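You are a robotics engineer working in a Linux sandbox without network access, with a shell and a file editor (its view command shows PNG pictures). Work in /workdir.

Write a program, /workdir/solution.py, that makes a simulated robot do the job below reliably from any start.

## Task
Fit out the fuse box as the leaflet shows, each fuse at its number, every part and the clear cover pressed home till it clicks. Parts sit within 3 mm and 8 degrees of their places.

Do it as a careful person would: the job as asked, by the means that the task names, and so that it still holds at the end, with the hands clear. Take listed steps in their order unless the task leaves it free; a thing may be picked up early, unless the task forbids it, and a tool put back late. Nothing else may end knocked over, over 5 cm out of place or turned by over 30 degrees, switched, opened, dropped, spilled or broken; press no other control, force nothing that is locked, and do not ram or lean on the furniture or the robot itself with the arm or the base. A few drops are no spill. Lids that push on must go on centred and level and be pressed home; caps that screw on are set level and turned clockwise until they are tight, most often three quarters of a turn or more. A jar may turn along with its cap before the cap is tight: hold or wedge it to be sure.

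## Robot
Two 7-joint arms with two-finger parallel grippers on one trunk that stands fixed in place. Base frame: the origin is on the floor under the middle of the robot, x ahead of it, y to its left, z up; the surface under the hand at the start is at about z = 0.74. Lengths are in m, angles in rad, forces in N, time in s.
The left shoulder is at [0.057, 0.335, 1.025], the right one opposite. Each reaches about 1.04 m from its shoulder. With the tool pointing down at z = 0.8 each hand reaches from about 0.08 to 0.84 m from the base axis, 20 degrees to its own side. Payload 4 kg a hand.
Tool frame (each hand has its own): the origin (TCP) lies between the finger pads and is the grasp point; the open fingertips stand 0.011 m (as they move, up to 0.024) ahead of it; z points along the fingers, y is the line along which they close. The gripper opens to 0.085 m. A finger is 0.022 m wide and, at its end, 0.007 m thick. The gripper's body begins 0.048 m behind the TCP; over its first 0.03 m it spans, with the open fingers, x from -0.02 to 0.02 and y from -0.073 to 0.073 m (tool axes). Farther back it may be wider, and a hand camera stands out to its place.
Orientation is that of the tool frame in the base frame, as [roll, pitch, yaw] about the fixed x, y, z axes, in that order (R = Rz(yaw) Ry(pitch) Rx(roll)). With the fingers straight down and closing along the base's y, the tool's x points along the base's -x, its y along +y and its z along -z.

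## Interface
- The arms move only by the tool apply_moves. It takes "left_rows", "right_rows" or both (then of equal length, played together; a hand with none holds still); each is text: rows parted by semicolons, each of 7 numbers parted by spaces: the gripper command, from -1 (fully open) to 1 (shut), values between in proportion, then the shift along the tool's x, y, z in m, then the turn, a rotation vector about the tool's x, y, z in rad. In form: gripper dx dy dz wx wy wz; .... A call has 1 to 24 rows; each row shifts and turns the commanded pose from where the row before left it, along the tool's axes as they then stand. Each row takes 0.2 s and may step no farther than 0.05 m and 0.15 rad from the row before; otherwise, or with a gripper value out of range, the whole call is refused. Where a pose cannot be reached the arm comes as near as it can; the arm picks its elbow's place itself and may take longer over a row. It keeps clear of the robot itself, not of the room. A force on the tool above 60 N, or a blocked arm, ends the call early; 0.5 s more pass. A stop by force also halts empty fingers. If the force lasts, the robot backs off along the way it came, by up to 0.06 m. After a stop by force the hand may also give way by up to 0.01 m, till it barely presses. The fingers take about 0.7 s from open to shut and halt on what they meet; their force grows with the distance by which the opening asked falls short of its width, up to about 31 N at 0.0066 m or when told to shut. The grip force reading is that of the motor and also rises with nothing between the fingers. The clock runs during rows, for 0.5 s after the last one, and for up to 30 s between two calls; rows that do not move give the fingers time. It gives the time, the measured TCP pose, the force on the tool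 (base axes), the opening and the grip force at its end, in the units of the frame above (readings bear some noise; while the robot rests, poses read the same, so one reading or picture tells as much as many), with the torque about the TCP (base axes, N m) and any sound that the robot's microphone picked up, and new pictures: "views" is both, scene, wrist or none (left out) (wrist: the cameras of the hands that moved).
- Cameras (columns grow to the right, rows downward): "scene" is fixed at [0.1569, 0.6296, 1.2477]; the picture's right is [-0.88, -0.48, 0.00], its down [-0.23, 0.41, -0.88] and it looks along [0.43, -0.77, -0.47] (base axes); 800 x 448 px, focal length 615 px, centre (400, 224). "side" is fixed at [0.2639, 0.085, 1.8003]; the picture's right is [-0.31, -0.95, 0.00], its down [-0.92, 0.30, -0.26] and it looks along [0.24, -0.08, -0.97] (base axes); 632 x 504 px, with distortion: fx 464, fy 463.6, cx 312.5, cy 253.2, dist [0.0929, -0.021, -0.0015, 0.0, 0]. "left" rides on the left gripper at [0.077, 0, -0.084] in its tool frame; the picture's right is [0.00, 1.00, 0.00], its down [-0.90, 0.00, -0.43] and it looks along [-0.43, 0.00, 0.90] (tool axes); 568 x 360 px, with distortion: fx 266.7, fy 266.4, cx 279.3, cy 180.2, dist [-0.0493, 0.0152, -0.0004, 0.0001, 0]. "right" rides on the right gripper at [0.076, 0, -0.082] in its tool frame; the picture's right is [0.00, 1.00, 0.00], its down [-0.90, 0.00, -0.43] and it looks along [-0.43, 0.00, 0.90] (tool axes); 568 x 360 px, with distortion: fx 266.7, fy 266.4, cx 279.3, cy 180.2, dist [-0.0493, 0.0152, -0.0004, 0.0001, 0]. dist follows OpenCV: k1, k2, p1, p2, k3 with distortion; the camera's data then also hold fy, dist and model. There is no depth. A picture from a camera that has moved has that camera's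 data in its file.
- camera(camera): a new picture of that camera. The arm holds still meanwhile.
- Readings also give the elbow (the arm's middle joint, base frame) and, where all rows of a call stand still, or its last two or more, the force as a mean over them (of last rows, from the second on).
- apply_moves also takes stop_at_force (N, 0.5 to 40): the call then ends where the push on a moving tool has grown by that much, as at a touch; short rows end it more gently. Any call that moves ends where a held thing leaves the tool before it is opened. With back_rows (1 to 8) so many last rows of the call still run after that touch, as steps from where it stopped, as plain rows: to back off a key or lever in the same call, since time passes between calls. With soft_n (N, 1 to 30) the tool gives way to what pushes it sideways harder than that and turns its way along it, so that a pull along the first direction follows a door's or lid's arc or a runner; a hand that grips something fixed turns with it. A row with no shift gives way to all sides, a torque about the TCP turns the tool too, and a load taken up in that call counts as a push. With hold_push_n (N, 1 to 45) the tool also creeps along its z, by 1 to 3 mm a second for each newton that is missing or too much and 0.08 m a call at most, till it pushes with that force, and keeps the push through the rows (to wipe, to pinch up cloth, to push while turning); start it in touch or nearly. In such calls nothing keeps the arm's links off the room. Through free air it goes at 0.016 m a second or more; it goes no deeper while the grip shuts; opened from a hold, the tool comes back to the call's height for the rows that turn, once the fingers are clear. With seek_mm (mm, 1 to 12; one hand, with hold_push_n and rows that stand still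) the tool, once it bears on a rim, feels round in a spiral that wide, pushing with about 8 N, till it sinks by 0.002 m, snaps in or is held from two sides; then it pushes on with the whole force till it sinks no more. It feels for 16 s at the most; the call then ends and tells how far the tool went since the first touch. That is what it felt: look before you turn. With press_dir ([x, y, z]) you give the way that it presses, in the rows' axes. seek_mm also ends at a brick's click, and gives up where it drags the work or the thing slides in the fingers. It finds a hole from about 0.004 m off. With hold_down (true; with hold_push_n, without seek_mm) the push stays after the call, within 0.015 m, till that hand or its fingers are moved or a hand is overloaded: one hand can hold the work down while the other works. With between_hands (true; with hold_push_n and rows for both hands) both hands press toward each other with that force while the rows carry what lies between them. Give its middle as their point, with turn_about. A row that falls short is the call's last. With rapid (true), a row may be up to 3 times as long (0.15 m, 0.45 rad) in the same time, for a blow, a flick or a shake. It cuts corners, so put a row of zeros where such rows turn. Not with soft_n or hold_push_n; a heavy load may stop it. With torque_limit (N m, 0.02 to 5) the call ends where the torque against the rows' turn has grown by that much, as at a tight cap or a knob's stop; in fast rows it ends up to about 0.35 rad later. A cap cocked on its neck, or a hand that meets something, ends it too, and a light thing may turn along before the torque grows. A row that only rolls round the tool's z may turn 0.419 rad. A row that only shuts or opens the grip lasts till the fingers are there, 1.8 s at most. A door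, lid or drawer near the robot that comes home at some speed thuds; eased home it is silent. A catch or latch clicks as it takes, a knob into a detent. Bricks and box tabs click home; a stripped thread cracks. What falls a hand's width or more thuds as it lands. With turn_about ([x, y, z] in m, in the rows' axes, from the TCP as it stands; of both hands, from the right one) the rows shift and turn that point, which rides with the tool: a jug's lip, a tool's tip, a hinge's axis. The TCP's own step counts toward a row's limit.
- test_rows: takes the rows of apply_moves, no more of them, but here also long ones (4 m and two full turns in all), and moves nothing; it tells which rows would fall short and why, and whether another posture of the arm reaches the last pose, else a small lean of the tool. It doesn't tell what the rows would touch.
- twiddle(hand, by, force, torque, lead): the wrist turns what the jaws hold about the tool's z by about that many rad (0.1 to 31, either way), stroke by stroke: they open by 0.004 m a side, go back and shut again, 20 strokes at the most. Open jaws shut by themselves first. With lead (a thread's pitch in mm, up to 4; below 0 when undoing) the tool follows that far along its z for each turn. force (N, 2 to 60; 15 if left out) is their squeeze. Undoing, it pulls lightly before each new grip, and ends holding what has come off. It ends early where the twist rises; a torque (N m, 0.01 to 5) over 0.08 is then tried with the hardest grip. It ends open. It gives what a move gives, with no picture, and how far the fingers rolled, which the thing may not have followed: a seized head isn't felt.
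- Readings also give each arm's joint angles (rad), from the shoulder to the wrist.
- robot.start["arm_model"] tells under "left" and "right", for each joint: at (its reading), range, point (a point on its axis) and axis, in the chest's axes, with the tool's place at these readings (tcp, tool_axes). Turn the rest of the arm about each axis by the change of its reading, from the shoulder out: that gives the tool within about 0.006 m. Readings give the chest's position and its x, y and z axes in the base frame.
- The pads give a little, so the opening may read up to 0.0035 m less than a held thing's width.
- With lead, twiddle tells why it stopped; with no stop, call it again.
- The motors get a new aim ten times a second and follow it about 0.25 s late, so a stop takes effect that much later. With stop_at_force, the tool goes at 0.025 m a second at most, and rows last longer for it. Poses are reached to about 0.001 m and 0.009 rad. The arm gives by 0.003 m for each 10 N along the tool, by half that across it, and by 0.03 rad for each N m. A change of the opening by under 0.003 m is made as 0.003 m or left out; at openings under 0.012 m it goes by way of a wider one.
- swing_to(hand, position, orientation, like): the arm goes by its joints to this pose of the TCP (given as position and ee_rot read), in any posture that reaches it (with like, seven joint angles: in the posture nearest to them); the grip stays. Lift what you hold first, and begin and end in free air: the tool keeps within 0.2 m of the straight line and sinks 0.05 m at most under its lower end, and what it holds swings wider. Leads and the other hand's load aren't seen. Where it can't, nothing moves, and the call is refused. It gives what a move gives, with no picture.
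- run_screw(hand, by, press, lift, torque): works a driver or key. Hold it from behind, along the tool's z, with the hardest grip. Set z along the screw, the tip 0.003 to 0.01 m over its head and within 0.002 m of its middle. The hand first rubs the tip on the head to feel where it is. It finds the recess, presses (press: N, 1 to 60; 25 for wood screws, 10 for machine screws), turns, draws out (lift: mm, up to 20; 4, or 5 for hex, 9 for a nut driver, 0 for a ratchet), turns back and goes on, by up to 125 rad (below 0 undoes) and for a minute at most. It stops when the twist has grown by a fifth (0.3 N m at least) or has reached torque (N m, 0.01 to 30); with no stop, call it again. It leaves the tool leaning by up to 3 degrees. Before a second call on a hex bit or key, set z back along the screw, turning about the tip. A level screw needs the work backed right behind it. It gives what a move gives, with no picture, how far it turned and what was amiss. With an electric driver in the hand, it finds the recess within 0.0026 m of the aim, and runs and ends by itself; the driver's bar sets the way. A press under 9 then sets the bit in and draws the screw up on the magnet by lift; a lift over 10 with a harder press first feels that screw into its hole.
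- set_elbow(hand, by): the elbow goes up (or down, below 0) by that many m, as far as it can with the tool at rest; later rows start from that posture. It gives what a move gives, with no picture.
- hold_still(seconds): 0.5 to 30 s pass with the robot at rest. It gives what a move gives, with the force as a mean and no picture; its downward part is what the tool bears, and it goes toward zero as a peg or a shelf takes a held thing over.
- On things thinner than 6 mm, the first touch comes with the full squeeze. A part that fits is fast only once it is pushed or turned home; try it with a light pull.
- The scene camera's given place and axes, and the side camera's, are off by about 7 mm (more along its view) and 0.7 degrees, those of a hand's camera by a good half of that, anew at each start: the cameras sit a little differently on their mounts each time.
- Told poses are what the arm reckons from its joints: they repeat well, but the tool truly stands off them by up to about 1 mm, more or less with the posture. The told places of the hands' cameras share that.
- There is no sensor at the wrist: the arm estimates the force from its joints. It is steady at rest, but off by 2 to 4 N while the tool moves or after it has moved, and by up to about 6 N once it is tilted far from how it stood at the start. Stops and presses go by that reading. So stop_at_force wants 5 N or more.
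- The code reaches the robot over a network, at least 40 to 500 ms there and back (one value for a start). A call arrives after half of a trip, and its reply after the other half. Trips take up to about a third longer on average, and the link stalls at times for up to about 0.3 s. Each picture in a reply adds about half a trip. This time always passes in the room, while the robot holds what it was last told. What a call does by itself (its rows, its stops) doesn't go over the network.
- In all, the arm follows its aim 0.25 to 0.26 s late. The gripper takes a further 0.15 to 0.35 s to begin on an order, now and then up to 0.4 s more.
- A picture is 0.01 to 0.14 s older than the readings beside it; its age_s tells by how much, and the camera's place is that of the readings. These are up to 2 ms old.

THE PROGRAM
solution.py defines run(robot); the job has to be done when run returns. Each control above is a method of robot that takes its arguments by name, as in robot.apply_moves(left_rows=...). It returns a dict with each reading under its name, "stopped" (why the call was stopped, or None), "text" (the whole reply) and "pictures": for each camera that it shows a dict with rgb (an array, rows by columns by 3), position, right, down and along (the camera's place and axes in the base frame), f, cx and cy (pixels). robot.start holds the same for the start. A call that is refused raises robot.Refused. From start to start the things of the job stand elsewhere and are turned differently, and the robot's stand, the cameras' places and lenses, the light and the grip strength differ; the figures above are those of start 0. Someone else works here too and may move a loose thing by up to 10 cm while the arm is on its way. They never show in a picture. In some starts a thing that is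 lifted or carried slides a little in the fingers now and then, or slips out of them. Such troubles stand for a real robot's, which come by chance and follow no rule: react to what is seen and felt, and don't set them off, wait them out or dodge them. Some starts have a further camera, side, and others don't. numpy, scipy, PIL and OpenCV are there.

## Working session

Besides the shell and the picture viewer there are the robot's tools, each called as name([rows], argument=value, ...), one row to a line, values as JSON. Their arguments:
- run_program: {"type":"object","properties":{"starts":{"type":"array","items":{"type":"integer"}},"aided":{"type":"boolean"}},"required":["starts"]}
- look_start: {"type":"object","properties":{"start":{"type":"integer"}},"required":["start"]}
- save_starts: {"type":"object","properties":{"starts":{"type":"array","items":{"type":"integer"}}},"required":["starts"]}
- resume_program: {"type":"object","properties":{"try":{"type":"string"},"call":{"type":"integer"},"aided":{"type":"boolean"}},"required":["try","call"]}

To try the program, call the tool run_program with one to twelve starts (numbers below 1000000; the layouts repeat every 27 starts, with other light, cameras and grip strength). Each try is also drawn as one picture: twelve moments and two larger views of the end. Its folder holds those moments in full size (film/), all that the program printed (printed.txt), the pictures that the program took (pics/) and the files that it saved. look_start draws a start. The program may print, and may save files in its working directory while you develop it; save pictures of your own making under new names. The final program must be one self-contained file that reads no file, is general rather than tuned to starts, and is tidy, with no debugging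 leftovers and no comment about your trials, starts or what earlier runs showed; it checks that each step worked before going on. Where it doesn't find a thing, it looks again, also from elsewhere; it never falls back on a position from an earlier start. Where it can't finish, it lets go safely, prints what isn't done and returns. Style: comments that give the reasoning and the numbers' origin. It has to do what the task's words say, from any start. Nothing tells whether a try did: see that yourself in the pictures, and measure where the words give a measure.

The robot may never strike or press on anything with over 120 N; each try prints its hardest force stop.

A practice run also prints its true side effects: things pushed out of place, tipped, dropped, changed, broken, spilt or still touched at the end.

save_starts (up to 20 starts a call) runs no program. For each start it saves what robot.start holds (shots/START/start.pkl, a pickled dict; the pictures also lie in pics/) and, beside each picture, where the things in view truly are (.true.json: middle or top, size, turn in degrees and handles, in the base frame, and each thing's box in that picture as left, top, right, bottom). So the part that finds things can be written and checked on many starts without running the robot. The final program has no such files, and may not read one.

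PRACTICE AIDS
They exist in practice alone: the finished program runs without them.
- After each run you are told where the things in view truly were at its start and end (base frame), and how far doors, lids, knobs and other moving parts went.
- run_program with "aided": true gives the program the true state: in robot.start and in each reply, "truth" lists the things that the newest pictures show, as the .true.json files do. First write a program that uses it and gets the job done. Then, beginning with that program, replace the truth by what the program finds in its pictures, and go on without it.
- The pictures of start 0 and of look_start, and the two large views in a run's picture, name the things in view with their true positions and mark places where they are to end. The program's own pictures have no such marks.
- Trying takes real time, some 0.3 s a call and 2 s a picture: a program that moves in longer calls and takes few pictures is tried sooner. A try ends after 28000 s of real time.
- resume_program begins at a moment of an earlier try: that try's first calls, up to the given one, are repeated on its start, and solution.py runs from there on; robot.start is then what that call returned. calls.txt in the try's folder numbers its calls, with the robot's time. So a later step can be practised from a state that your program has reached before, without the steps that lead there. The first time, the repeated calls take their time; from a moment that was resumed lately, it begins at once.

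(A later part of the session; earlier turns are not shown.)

```bash
cd /workdir && for d in runs/045*; do echo == $d; cat $d/out.txt 2>/dev/null | cut -c1-170 | sed 's/  */ /g; s/\.0,/,/g; s/T \[[^]]*\]//; s/: the [a-z ]*//'; grep -A12 Traceback $d/printed.txt | tail -1| cut -c1-150; done
```

```text
== runs/045_start1643
k0 grip d [0. 0. 0.] w 19.2 F [0. 1. 3.]  [543. 187. 759.] y-25.0 t0
None d [0.1 0.3 0.1] w 19.2 F [ 2. -0. 0.]  [543. 187. 759.] y-25.0 t0
10 d [0.2 0.4 0.7] w 19.2 F [ 6. 0. -11.]  [543. 188. 759.] y-25.0 t0
10 d [0. 0.6 2.8] w 19.5 F [ 5. 2. -7.]  [543. 188. 760.] y-24.0 t2
10 d [-0.1 0.6 5.9] w 20.1 F [ 5. 1. -9.]  [543. 188. 762.] y-24.0 t4
10 d [-1.4 -1.9 13. ] w 20.1 F [ 3. 0. -6.]  [542. 187. 763.] y-25.0 t12
10 d [-1.1 -0.8 85.8] w 19.5 F [-0. -0. 1.]  [542. 187. 834.] y-24.0 t3
None d [-1.3 -0.5 85.5] w 19.5 F [-0. -0. 1.]  [542. 187. 834.] y-24.0 t3
== runs/045_start1653
k1 grip d [0. 0. 0.] w 5.5 F [ 0. -1. 0.]  [539. 298. 759.] y-23.0 t1
None d [0.1 0. 0.1] w 5.5 F [-0. -1. 0.]  [539. 298. 759.] y-23.0 t1
10 d [0.1 0. 0.3] w 5.5 F [ 3. -2. -9.]  [539. 298. 759.] y-23.0 t1
10 d [0.2 0.1 0.9] w 5.5 F [ 3. -1. -8.]  [539. 298. 760.] y-23.0 t1
10 d [0.2 0.1 1.8] w 5.5 F [ 3. -1. -7.]  [539. 298. 760.] y-23.0 t1
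10 d [0.1 0.1 2.3] w 5.5 F [ 3. -1. -8.]  [539. 298. 760.] y-23.0 t0
10 d [0.1 0.3 2.8] w 5.5 F [ 4. -2. -8.]  [539. 298. 761.] y-23.0 t0
10 d [0.1 0.3 3.3] w 5.5 F [ 3. -2. -9.]  [539. 298. 761.] y-23.0 t0
10 d [0. 0.2 3.7] w 5.5 F [ 4. -2. -9.]  [539. 298. 762.] y-23.0 t0
10 d [-0.9 0.2 31.6] w 5.5 F [-0. 1. 1.]  [538. 298. 789.] y-23.0 t1
None d [-0.9 1.3 44.8] w 5.5 F [-2. 1. 0.]  [538. 299. 803.] y-23.0 t1
== runs/045_start1670
k1 grip d [0. 0. 0.] w 5.6 F [-2. -1. 6.]  [543. 187. 759.] y-26.0 t0
None d [ 0.3 0.2 -0.1] w 5.6 F [-1. -1. -0.]  [543. 187. 759.] y-26.0 t0
10 d [0.4 0.6 0.4] w 5.9 F [ 2. -2. -10.]  [543. 188. 759.] y-26.0 t0
10 d [0.4 1. 1.2] w 5.9 F [ 3. -2. -10.]  [543. 188. 760.] y-25.0 t0
10 d [0.6 0.7 2.1] w 5.9 F [ 3. -3. -10.]  [543. 188. 761.] y-25.0 t0
10 d [0.8 1.2 2.9] w 5.9 F [ 1. -2. -7.]  [543. 188. 762.] y-25.0 t0
10 d [ 0.8 -0.4 10.3] w 5.6 F [ 0. -2. 0.]  [544. 187. 769.] y-26.0 t0
10 d [ 0. -0.2 90.2] w 5.6 F [-0. -2. 0.]  [485. 242. 743.] y14.0 t88
None d [ 0.3 0. 89.8] w 5.6 F [-0. -2. 0.]  [485. 242. 743.] y14.0 t88
== runs/045_start168
k0 grip d [0. 0. 0.] w 19.2 F [-2. 1. 7.]  [539. 298. 759.] y-23.0 t1
None d [-0.1 0. 0. ] w 19.2 F [-0. 0. 1.]  [539. 298. 759.] y-23.0 t1
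10 d [-0.3 -0.3 0.6] w 19.2 F [ 3. -0. -10.]  [539. 298. 759.] y-23.0 t1
10 d [-1. -0.4 3.8] w 19.2 F [ 1. 1. -8.]  [539. 297. 760.] y-23.0 t2
10 d [-1. -0.5 6.4] w 19.6 F [-2. 1. -5.]  [539. 297. 760.] y-23.0 t2
10 d [-1.1 -0.4 8.9] w 19.6 F [-2. 0. -6.]  [539. 297. 760.] y-23.0 t2
10 d [-0.8 -0.7 11.9] w 19.6 F [-2. 0. -7.]  [539. 297. 761.] y-23.0 t3
it slipped out of the fingers d [ 0. -11.9 23.6] w 0.0 F [ 0. -1. 1.]  )[539. 297. 761.] y-23.0 t4
== runs/045_start1680
k0 grip d [0. 0. 0.] w 19.1 F [-3. 2. 8.]  [539. 298. 759.] y-23.0 t1
None d [-0.1 0. 0.1] w 19.1 F [-1. 1. 0.]  [539. 298. 759.] y-23.0 t1
10 d [-0.5 0.5 1.4] w 19.1 F [ -2. 1. -12.]  [539. 298. 759.] y-23.0 t1
10 d [-0.5 0.1 3.7] w 19.1 F [-2. 2. -8.]  [539. 298. 759.] y-23.0 t1
10 d [-0.8 0.3 7.7] w 19.6 F [-4. 1. -5.]  [539. 298. 760.] y-23.0 t1
10 d [-0.8 0.2 11.6] w 19.6 F [-3. 0. -6.]  [539. 298. 760.] y-23.0 t1
it slipped out of the fingers d [ 6.4 4.3 21.1] w 0.0 F [-0. 0. -0.]  )[539. 298. 760.] y-23.0 t1
== runs/045_start1707
k1 grip d [0. 0. 0.] w 5.6 F [-1. 0. 7.]  [539. 298. 759.] y-23.0 t1
None d [0. 0. 0.2] w 5.6 F [-0. -2. 1.]  [539. 298. 759.] y-23.0 t1
10 d [0.3 0.2 1.6] w 5.6 F [ 3. -1. -9.]  [539. 298. 759.] y-23.0 t1
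10 d [0.3 0.3 3.3] w 5.6 F [ 0. -1. -7.]  [539. 298. 760.] y-23.0 t2
10 d [0.5 0.3 5.8] w 6.0 F [ 0. 1. -6.]  [539. 297. 760.] y-23.0 t3
10 d [0.1 0.3 7.7] w 6.0 F [ 2. -1. -8.]  [539. 297. 760.] y-23.0 t4
10 d [0.3 0.3 8.6] w 6.0 F [ 1. 1. -9.]  [539. 297. 761.] y-23.0 t4
10 d [0.4 0.4 9.6] w 6.0 F [ 0. -1. -6.]  [539. 297. 761.] y-23.0 t3
10 d [ 0.2 0.5 10.4] w 6.0 F [ 1. -3. -6.]  [539. 298. 762.] y-23.0 t3
10 d [-0.2 1. 55. ] w 6.0 F [-1. -1. -0.]  [539. 298. 807.] y-23.0 t3
None d [-0.1 0.9 56. ] w 6.0 F [-1. -1. -0.]  [539. 298. 807.] y-23.0 t3
```

```bash
cd /workdir && ls && wc -l src/*.py core.py && cat solution.py
```

```text
__pycache__
ba.py
build.sh
core.py
dev.py
ed.py
explib.py
inline.py
lg.py
mont.py
old
pics
runs
shots
sm.py
solution.py
src
start0
t1.py
t2.py
t3.py
t4.py
t_cal.py
tmp
tools.py
vis.py
xl.py
   167 src/a_base.py
   306 src/b_hand.py
   218 src/c_see.py
   102 src/d_box.py
   276 src/e_parts.py
   167 src/f_bench.py
   117 src/g_grips.py
   564 src/h_work.py
  1917 core.py
  3834 total
import sys; sys.path.insert(0,'/workdir')
import dev
from dev import *
def run(robot):
    s=start_no(); k={168:0,1680:0,1653:1,1707:1,1643:0,1670:1}[s]; at={6:(.539,.298,.759),23:(.543,.187,.759)}[s%27]
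    F=Fitter(Proxy(robot)); h=F.left; out=[]
    def tr():
        r=robot.camera(camera='left'); T=r['truth']; T=T['things'] if isinstance(T,dict) else T
        return min(T,key=lambda q:np.linalg.norm(np.array(q['centre'])-at))
    def note(tag):
        t=tr(); out.append(f"{tag} d {(h.pose[:3,3]-p0[:3,3])*1e3} w {h.opening*1e3:.1f} F {np.round(h.reply['left_wrist_force'])} T {np.round(h.reply['left_torque'],2).tolist()} {str(h.reply['stopped'] or '')[28:55]} {np.array(t['centre'])*1e3} y{t['yaw']} t{t['tilt']}"); return t
    F.park(); yaw={6:-23,23:-26}[s%27]*DEG
    axis=k; w=(.0196,.0056)[axis]
    tool=pointing_down(np.r_[at[:2],.7555+tip_reach(w)],yaw+axis*np.pi/2)
    h.asked=w+.012; tools=[tool,tool@HALF_TURN]
    n=F.first_reached(h,[(shifted(T,Z*.07),T) for T in tools]); tool=tools[n]
    h.move(shifted(tool,Z*.006)); h.touch_down(tool); h.move(opening=0); p0=h.pose; note(f'k{k} grip')
    u=frame(turn=Z*yaw)[:3,1]
    def over(): return h.pose[2,3]-p0[2,3]>.016 or h.opening<.002
    h.kind=FUSES[10]; h.held=inverse(h.pose)@frame((*at[:2],.762),Z*(yaw+np.pi/2)); mv=h.move
    def move(*a,**k): r=mv(*a,**k); note(str(k.get('hold_push_n'))); return r
    h.move=move
    try: h.draw_up(.045)
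    except Setback as e: note(str(e))
    open('out.txt','w').write('\n'.join(out)+'\n')
```

```bash
cd /workdir && cat src/a_base.py src/b_hand.py
```

```text
import functools
import itertools
import re

import cv2
import numpy as np
from scipy.ndimage import map_coordinates
from scipy.spatial.transform import Rotation

MM = 0.001
DEG = np.pi / 180
X, Y, Z = np.eye(3)


# ---------------------------------------------------------------- geometry

def frame(at=(0, 0, 0), turn=(0, 0, 0)):
    """A 4 x 4 pose from a place and a rotation vector, or many poses from many of them."""
    at, turn = np.broadcast_arrays(np.array(at, float), np.array(turn, float))
    pose = np.tile(np.eye(4), (*at.shape[:-1], 1, 1))
    pose[..., :3, :3] = Rotation.from_rotvec(turn.reshape(-1, 3).copy()).as_matrix().reshape(*at.shape, 3)
    pose[..., :3, 3] = at
    return pose


def inverse(pose):
    return np.linalg.inv(pose)


def place(pose, points):
    return np.asarray(points) @ pose[:3, :3].T + pose[:3, 3]


def turn_of(pose):
    return Rotation.from_matrix(pose[:3, :3]).as_rotvec()


def shifted(pose, by):
    return frame(by) @ pose


def nudged(pose, step):
    """The pose after a small step in its own axes: three shifts in mm, three turns in mrad."""
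    return pose @ frame(step[..., :3] * MM, step[..., 3:] * MM)


def apart(a, b):
    """Distance and angle between two poses."""
    return np.linalg.norm(a[:3, 3] - b[:3, 3]), np.linalg.norm(turn_of(inverse(a) @ b))


def between(a, b, share):
    pose = a @ frame(turn=turn_of(inverse(a) @ b) * share)
    pose[:3, 3] = a[:3, 3] + (b[:3, 3] - a[:3, 3]) * share
    return pose


def unit(vectors):
    return vectors / np.maximum(np.linalg.norm(vectors, axis=-1, keepdims=True), 1e-12)


def grid(*axes):
    """All combinations of the values, one to a row."""
    return np.array(list(itertools.product(*axes)), float)


def compass(count, first=0.0):
    """So many level directions, evenly all round."""
    angles = first + np.arange(count) * 2 * np.pi / count
    return np.c_[np.cos(angles), np.sin(angles), np.zeros(count)]


class Shape:
    """A set of cuboids: the poses of their middles and their half sizes."""

    def __init__(self, poses=(), halves=()):
        self.poses, self.halves = np.reshape(poses, (-1, 4, 4)), np.reshape(halves, (-1, 3))

    @classmethod
    def spans(cls, *cuboids):
        """From the ranges of x, y and z of each cuboid, in mm."""
        low, high = np.moveaxis(np.sort(cuboids) * MM, -1, 0)
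        return cls(frame((low + high) / 2), (high - low) / 2)

    def __add__(self, other):
        return Shape(np.r_[self.poses, other.poses], np.r_[self.halves, other.halves])

    def moved(self, pose):
        """The shape at this pose, or its copies at these poses."""
        poses = np.reshape(pose, (-1, 1, 4, 4))
        return type(self)(poses @ self.poses, np.tile(self.halves, (len(poses), 1)))

    def grown(self, by):
        return type(self)(self.poses, self.halves + by)

    def corners(self):
        local = grid(*[(-1, 1)] * 3) * self.halves[:, None]
        return (local @ self.poses[:, :3, :3].transpose(0, 2, 1) + self.poses[:, None, :3, 3]).reshape(-1, 3)

    def near(self, point, reach):
        """Those cuboids that come within about that reach of the point."""
        local = ((point - self.poses[:, None, :3, 3]) @ self.poses[:, :3, :3])[:, 0]
        keep = (np.abs(local) < self.halves + reach).all(1)
        return Shape(self.poses[keep], self.halves[keep])

    def depths(self, eye, rays):
        """How far along each ray from the eye each cuboid begins (infinite where the ray misses it)."""
        turns = self.poses[:, :3, :3].transpose(0, 2, 1)
        start = np.float32(turns @ (eye - self.poses[:, :3, 3])[..., None])
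        ways = (np.float32(turns).reshape(-1, 3) @ np.float32(rays).T).reshape(len(turns), 3, len(rays))
        enter, leave = self.crossings(start, ways + np.float32(1e-12), np.float32(self.halves[..., None]))
        return np.where((enter < leave) & (leave > 0), enter, np.inf)

    @staticmethod
    def crossings(start, ways, halves):
        middle, half = -start / ways, np.abs(halves / ways)
        return (middle - half).max(1), (middle + half).min(1)

    def hides(self, points, eye):
        """Whether the shape stands between the eye and each point."""
        return (self.depths(eye, points - eye) < 1).any(0)

    def gaps(self, poses, other, far=0.03):
        """For each pose of this shape its gap to the other, up to far; below 0 where they overlap.
        It is the widest gap along the 15 axes that can part two cuboids."""
        own = self.moved(poses)
        reach, other_reach = ((np.abs(s.poses[:, :3, :3]) @ s.halves[..., None])[..., 0] for s in (own, other))
        offsets = other.poses[:, :3, 3] - own.poses[:, None, :3, 3]
        i, j = np.nonzero((np.abs(offsets) < reach[:, None] + other_reach + far).all(-1))
        back = own.poses[i, :3, :3].transpose(0, 2, 1)
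        turn, t = back @ other.poses[j, :3, :3], back @ offsets[i, j][..., None]
        a, b, size = own.halves[i][:, :, None], other.halves[j][:, None], np.abs(turn)
        p, q = [1, 2, 0], [2, 0, 1]
        faces = np.abs(t) - a - (size * b).sum(2, keepdims=True)
        other_faces = np.abs((t * turn).sum(1, keepdims=True)) - b - (size * a).sum(1, keepdims=True)
        edges = (np.abs(t[:, q] * turn[:, p] - t[:, p] * turn[:, q]) - a[:, p] * size[:, q] - a[:, q] * size[:, p]
                 - b[..., p] * size[..., q] - b[..., q] * size[..., p])
        edges = np.where(size < 0.999, edges / np.sqrt(np.maximum(1 - turn ** 2, 1e-6)), -np.inf)
        gaps = np.full(len(own.poses) // len(self.poses), far)
        np.minimum.at(gaps, i // len(self.poses), np.maximum(np.maximum(faces, other_faces), edges).max((1, 2)))
        return gaps


class Can(Shape):
    """Cylinders round the z axes of the cuboids. Only rays tell them from cuboids."""

    @staticmethod
    def crossings(start, ways, halves):
        enter, leave = Shape.crossings(start[:, 2:], ways[:, 2:], halves[:, 2:])
        speed = (ways[:, :2] ** 2).sum(1)
        middle = -(start[:, :2] * ways[:, :2]).sum(1) / speed
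        half = np.sqrt(np.maximum(middle ** 2 - ((start[:, :2] ** 2).sum(1) - halves[:, 0] ** 2) / speed, 0))
        return np.maximum(enter, middle - half), np.minimum(leave, middle + half)


class Mirror(Can):
    """Shiny cylinders, of which only those places count that throw a ray back upward."""

    def depths(self, eye, rays):
        depths = super().depths(eye, rays)
        cans, hits = np.nonzero(np.isfinite(depths))
        ways, axes = rays[hits], self.poses[cans, :3, 2]
        spots = eye + ways * depths[cans, hits, None] - self.poses[cans, :3, 3]
        normals = unit(spots - axes * (spots * axes).sum(1, keepdims=True))
        downward = ways[:, 2] < 2 * normals[:, 2] * (ways * normals).sum(1)
        depths[cans[downward], hits[downward]] = np.inf
        return depths


# ---------------------------------------------------------------- the robot

FULL_OPENING = 0.085
ROW_SHIFT, ROW_TURN = 0.048, 0.148      # just inside the limits of one row
WRIST_TO_TCP, ARM_REACH = 0.3095, (0.30, 0.722)      # from the arm model; the reach is shoulder to wrist
CAMERA = frame((0.0765, 0, -0.083), -Y * 25.5 * DEG)     # in the tool frame; its z is the line of sight
PAD_HALF_WIDTH, TIP_THICKNESS = 0.011, 0.007
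SAG = 65 * DEG      # left to itself, the arm may swing its elbow down; at some 110 degrees it meets the table
NO_PART = 2 * MM        # no part is this thin, wherever it is held
# Pressing down, the arm gives by 0.6 mm for each newton, and also yields away from its shoulder by
# 0.27 of that. A push that is steered as much toward the shoulder puts no side load on the part.
GIVE, STEER = 0.6 * MM, 0.27


def pointing_down(at, yaw=0.0, lean=0.0):
    """A tool pose. Yaw 0 has the camera on the robot's side; a lean above 0 tips the hand toward
    its camera, so that the camera sinks."""
    return frame(at, Z * yaw) @ frame(turn=Y * (np.pi - lean))


def looking_at(target, distance, yaw, lean):
    """The tool pose whose camera has the target in the middle of its picture."""
    tool = pointing_down((0, 0, 0), yaw, lean)
    return shifted(tool, target - place(tool @ CAMERA, Z * distance))


def tip_reach(opening):
    """How far the fingertips stand ahead of the TCP. Each finger rides on a 57.5 mm link, which
    gives the 11 mm (open) and 24 mm (shut) of the data sheet."""
    return np.sqrt(0.0575 ** 2 - (opening / 2 - 0.0056) ** 2) - 0.033


def finger_shape(opening, narrowest=None):
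    """The room that the fingers take between two openings, measured in pictures from the other hand."""
    narrowest = opening if narrowest is None else narrowest
    inner, outer, tip = narrowest / 2 / MM, opening / 2 / MM, tip_reach(narrowest) / MM
    links = [(11, 0, 7.5, -38, 0), (8, 7, 13, -38, -5), (14, 0, 14, -55, -28), (18, 0, 34, -65, -40)]
    return Shape.spans(*[((-x, x), (side * (inner + y0), side * (outer + y1)), (tip + z0, tip + z1))
                         for x, y0, y1, z0, z1 in links for side in (-1, 1)],
                       *[((-20, 20), (side * inner, side * 75), (-95, tip - 62)) for side in (-1, 1)])


PALM = Shape.spans(((-20, 20), (-42, 42), (-100, -48)))
HAND_BODY = PALM + Shape.spans(((-38, 38), (-38, 38), (-310, -98)),     # wrist
                               ((-57, -30), (-18, 18), (-120, -79)),    # plug
                               ((38, 82), (-46, 46), (-163, -138)),     # the arm's own sensor head
                               ((61, 99), (-20, 20), (-117, -83)))      # camera


def tipping(pose, way):
    """The least turn that brings the tool to point this way."""
    axis = np.cross(pose[:3, 2], way)
    return unit(axis) * np.arctan2(np.linalg.norm(axis), pose[:3, 2] @ way)


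def raised(pose, height, upright):
    """The pose lifted to that height, if it is lower, and if asked tipped to point straight down."""
    middle = pose[:3, 3]
    return frame(np.maximum(middle, (-9, -9, height)), tipping(pose, -Z) * upright) @ shifted(pose, -middle)


def sweep(a, b, long_way=False):
    """Poses a row apart from a to b: the TCP goes straight while the tool tips over and rolls."""
    tip = tipping(a, b[:3, 2])
    roll = turn_of(inverse(frame(turn=tip) @ a) @ b)[2]
    roll -= long_way * np.copysign(2 * np.pi, roll)
    count = int(max(np.hypot(roll, np.linalg.norm(tip)) / ROW_TURN, apart(a, b)[0] / ROW_SHIFT) * 1.01 + 0.999)
    shares = np.arange(1, count + 1)[:, None] / count
    poses = frame(turn=tip * shares) @ a @ frame(turn=Z * roll * shares)
    poses[:, :3, 3] = a[:3, 3] + (b[:3, 3] - a[:3, 3]) * shares
    return list(poses)


class Arm:
    """An arm's joints. They may take many postures for one pose of the tool, and which one they end
    in depends on the way there, so each way is played through beforehand."""

    EASY = np.array([-0.43, 0.3, 0, 1.7, 0, 1.14, 0])       # turned outward, elbow up, tool down, all stops far

    def __init__(self, model, chest):
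        self.readings, self.points = np.array(model["at"]), np.add(model["point"], chest)
        self.axes, (self.low, self.high) = unit(np.array(model["axis"])), np.transpose(model["range"])
        self.tool = frame(np.add(model["tcp"], chest), turn_of(np.transpose(model["tool_axes"])))

    def posed(self, joints):
        """The tool's pose, its Jacobian, and how far the elbow has swung off the top of its circle."""
        turns = frame(self.points, self.axes * (joints - self.readings)[:, None]) @ frame(-self.points)
        links = np.array(list(itertools.accumulate(turns, np.matmul)))
        axes, points = ((links[:, :3, :3] @ vectors[..., None])[..., 0] for vectors in (self.axes, self.points))
        tool, points = links[-1] @ self.tool, points + links[:, :3, 3]
        shoulder, elbow, wrist = points[1::2]
        sag = np.arccos(np.clip(np.dot(*unit(np.cross(wrist - shoulder, [elbow - shoulder, Z]))), -1, 1))
        return tool, np.c_[np.cross(axes, tool[:3, 3] - points), axes].T, sag

    def after(self, joints, path, most_sag=SAG):
        """The joints at the path's end, if they move as little as they can, like the robot's.
        None where they fall behind or the elbow sinks too low."""
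        for goal in path:
            for _ in range(3):
                tool, jacobian, sag = self.posed(joints)
                miss, free = np.r_[goal[:3, 3] - tool[:3, 3], turn_of(goal @ inverse(tool))], np.ones(7, bool)
                for _ in range(2):      # a joint at its stop leaves the work to the others
                    usable = jacobian * free
                    aim = joints + usable.T @ np.linalg.solve(usable @ usable.T + 0.02 ** 2 * np.eye(6), miss)
                    free &= (self.low < aim) & (aim < self.high)
                joints = np.clip(aim, self.low, self.high)
            if np.linalg.norm(miss) > 0.02 or sag > most_sag:
                return None
        return joints

    def strain(self, joints, *paths):
        """How near to their stops (some 3 rad away) the joints end on each of these paths in turn."""
        total = 0
        for path in paths:
            joints = self.after(joints, path)
            if joints is None:
                return np.inf
            total += (((joints - self.EASY) / 3) ** 4).sum()
        return total


class Setback(Exception):
    """A step did not work out and has to start over. Where a part was lost, its kind and place are given."""

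    def __init__(self, message, lost=None):
        super().__init__(message)
        self.lost = lost


class Hand:
    """One arm with its gripper and camera."""

    def __init__(self, robot, name):
        self.robot, self.name = robot, name
        self.side = 1 if name == "left" else -1
        self.shoulder = np.array([0.057, 0.335 * self.side, 1.025])
        self.arm = Arm(robot.start["arm_model"][name], robot.start["chest position"])
        self.rest = self.arm.posed(Arm.EASY)[0]     # clear of the other arm's work
        self.bias = np.zeros(3)         # by how much this arm's reckoning differs from the right one's
        self.mount = np.zeros(6)        # the camera's true pose against its told one
        self.asked = FULL_OPENING
        self.kind, self.held = None, None       # what it holds, and the pose of that in the tool frame
        self.taken_at = None            # the tool's pose when it took hold of that
        self.clicked = False            # a catch was heard to take, and not heard to let go since
        self.pops = []                  # where it was when a catch was heard to let go
        self.lead = np.zeros(3)         # how far a push has left the commanded pose ahead of the true one
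        self.read(robot.start)

    def read(self, reply):
        self.reply = reply
        self.pose = frame(reply[self.name + "_position"] - self.bias,
                          Rotation.from_euler("xyz", reply[self.name + "_ee_rot"]).as_rotvec())
        self.opening, self.joints = reply[self.name + "_gripper_width"], np.array(reply[self.name + "_joint angles"])
        for sound in re.findall(r"snap|pop", " ".join(re.findall(r"heard:.*", reply["text"]))):
            self.clicked = sound == "snap"
            self.pops += [self.pose[:3, 3]] * (sound == "pop")

    def order(self, control, **arguments):
        """Calls one of the robot's controls, and sees whether the hand still holds what it held."""
        try:
            self.read(getattr(self.robot, control)(**arguments))
        except self.robot.Refused as refusal:
            raise Setback(f"the {self.name} arm refused: {refusal}") from refusal
        if self.kind and (self.opening < NO_PART or "left the tool" in str(self.reply["stopped"])):
            lost, self.kind, self.held = (self.kind, (self.pose @ self.held)[:3, 3]), None, None
            raise Setback("it slipped out of the fingers", lost)

    def shape(self):
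        if self.kind:
            return finger_shape(self.opening) + HAND_BODY + self.kind.shape.moved(self.held)
        return finger_shape(max(self.opening, self.asked), min(self.opening, self.asked)) + HAND_BODY

    def in_reach(self, poses, margin=0.0):
        span = np.linalg.norm(poses[..., :3, 3] - poses[..., :3, 2] * WRIST_TO_TCP - self.shoulder, axis=-1)
        return (ARM_REACH[0] + margin < span) & (span < ARM_REACH[1] - margin)

    def rows(self, poses):
        """The rows that lead from the measured pose through these poses."""
        grip = np.clip(1 - 2 * self.asked / FULL_OPENING, -1, 1)
        steps = inverse(np.array([self.pose, *poses[:-1]])) @ poses
        return [" ".join(f"{value:.6f}" for value in (grip, *step[:3, 3], *turn_of(step))) for step in steps]

    def move(self, *goals, opening=None, step=ROW_SHIFT, **options):
        """Goes through the goals in straight lines. Gives False where a touch that was asked for ended it."""
        self.asked = self.asked if opening is None else min(opening, FULL_OPENING)
        poses = [self.pose]
        for goal in goals or [self.pose]:
            last = poses[-1]
            count = int(max(np.divide(apart(last, goal), (step, ROW_TURN)))) + 1
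            poses += [between(last, goal, (k + 1) / count) for k in range(count)]
        rows = self.rows(poses[1:])
        for first in range(0, len(rows), 24):
            self.order("apply_moves", **{self.name + "_rows": "; ".join(rows[first:first + 24])}, **options)
            if self.reply["stopped"]:
                self.lead = np.zeros(3)
                if not options:
                    raise Setback(f"the {self.name} arm stopped: {self.reply['stopped']}")
                return False
        return True

    def rise(self, by):
        """Goes straight up. After a push, the commanded pose first comes back to the true one."""
        eased, self.lead = shifted(self.pose, -self.lead), np.zeros(3)
        self.move(eased, shifted(eased, Z * by))

    def let_go(self, rise):
        self.kind = self.held = None
        self.move(opening=self.opening + 2 * 4 * MM)
        self.rise(rise)

    def draw_up(self, by):
        """Lifts what it holds. A part that is wedged in is worked to and fro along its blades, which walks
        it out by 0.3 mm a stroke. The pull stays light for long, since a weak grip slides from 14 N on."""
        bottom = self.pose[2, 3]
        if not self.move(shifted(self.pose, Z * 0.012), step=2.5 * MM, stop_at_force=11):
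            way = 0.012 * (self.pose @ self.held)[:3, 0] * (1, 1, 0)       # the arm gives, so this is some 15 N
            for force, stroke in [(10, 0 * way)] + [(force, way) for force in [10] * 8 + [14, 14, 20, 28, 35]]:
                self.move(*[shifted(self.pose, side * stroke) for side in (1, 1, 1, -1, -1, -1) * 3 + (0,)],
                          hold_push_n=force, press_dir=self.pose[2, :3].tolist())
                if self.pose[2, 3] > bottom + 0.014:
                    break
            else:
                self.let_go(by)
                raise Setback("it is wedged in")
        self.rise(max(0, bottom + by - self.pose[2, 3]))

    def touch_down(self, tool, *on_the_way, farther=5 * MM):
        """Sinks to the pose and a little farther, till the fingertips or what they hold meet something:
        a touch gives the height more exactly than the arm's reckoning does. Gives whether it got that low."""
        for _ in range(3):      # friction in the joints may pass for a touch
            self.move(*on_the_way, shifted(tool, -Z * farther), step=2 * MM, stop_at_force=6)
            if self.pose[2, 3] < tool[2, 3] + 2 * MM:
                break
        return self.pose[2, 3] < tool[2, 3] + 3.5 * MM

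    def push(self, force, *goals, steer=STEER):
        """Presses down with this force, on the spot or along the goals."""
        way = unit(-Z + steer * unit((self.shoulder - self.pose[:3, 3]) * (1, 1, 0)))
        self.lead = way * force * GIVE
        self.move(*(goals or [self.pose] * 6), step=2.5 * MM, hold_push_n=force,
                  press_dir=(way @ self.pose[:3, :3]).tolist())

    def can_follow(self, path):
        """Asks the robot whether its joints allow the path."""
        picks = np.unique(np.linspace(0, len(path) - 1, 24).round().astype(int))
        rows = "; ".join(self.rows([path[k] for k in picks]))
        return "every row is in reach" in self.robot.test_rows(**{self.name + "_rows": rows})["text"]

    def paths(self, goal, obstacles):
        """Ways to the goal that clear the obstacles, each as low as it can be. The tool may roll either way
        round, and may stand upright in between, which leads the wrist back out of a backward bend."""
        shape = self.shape()
        # The arm lags and cuts corners, so it gets 20 mm of room wherever its ends have as much.
        room = shape.gaps([self.pose, goal], obstacles, 0.021).min() - MM
        leaning = max(self.pose[2, 2], goal[2, 2]) > -np.cos(35 * DEG)
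        for upright, long_way in itertools.product({False, leaning}, (False, True)):
            for height in (0, 0.84, 0.88, 0.93, 1.0)[int(upright):]:
                up, over = (raised(pose, height, upright) for pose in (self.pose, goal))
                path = sweep(self.pose, up) + sweep(up, over, long_way) + sweep(over, goal) or [goal]
                if shape.gaps(path, obstacles, 0.021).min() >= room:
                    yield path
                    break

    def reach(self, goal, obstacles, then=()):
        """Takes the easiest clear path that the joints allow, with the poses that are to follow it.
        Gives whether the hand arrived."""
        if not self.in_reach(np.array([goal, *then])).all():
            return False
        if self.arm.posed(self.joints)[2] > SAG:
            self.untwist()
        plans = [(self.arm.strain(self.joints, path, then) + len(path) / 50, path)
                 for path in self.paths(goal, obstacles)]
        for cost, path in sorted(plans, key=lambda plan: plan[0]):
            if cost < np.inf and self.can_follow([*path, *then]):
                # The robot may move its joints otherwise than foreseen, so the rest is played through anew.
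                while path and self.arm.after(self.joints, path, SAG + 15 * DEG) is not None:
                    self.move(*path[:16])
                    path = path[16:]
                return self.at(goal)
        return False

    def at(self, goal):
        distance, angle = apart(self.pose, goal)
        return distance < 0.012 and angle < 0.06

    def untwist(self):
        """Swings to its resting place in the easy posture, from a height that clears all on the table.
        The robot refuses swings that stray far from the straight line, so it goes in stages."""
        if not self.at(self.rest):
            self.move(shifted(self.pose, (-0.05, 0, max(0, 1.0 - self.pose[2, 3]))))
        stages = int(np.abs(self.joints - Arm.EASY).max() / 1.2) + 1
        for joints in np.linspace(self.joints, Arm.EASY, stages + 1)[1:]:
            tool = self.arm.posed(joints)[0]
            self.order("swing_to", hand=self.name, position=tool[:3, 3].tolist(), like=joints.tolist(),
                       orientation=Rotation.from_matrix(tool[:3, :3]).as_euler("xyz").tolist())

    def park(self, obstacles):
        """Goes to its resting place, and untwists the arm where that has wound itself up."""
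        there = self.at(self.rest) or self.reach(self.rest, obstacles)
        if not there or np.abs(self.joints - Arm.EASY).max() > 0.5:
            self.untwist()

    def look(self):
        return View(self.robot.camera(camera=self.name)["pictures"][self.name], self)
```

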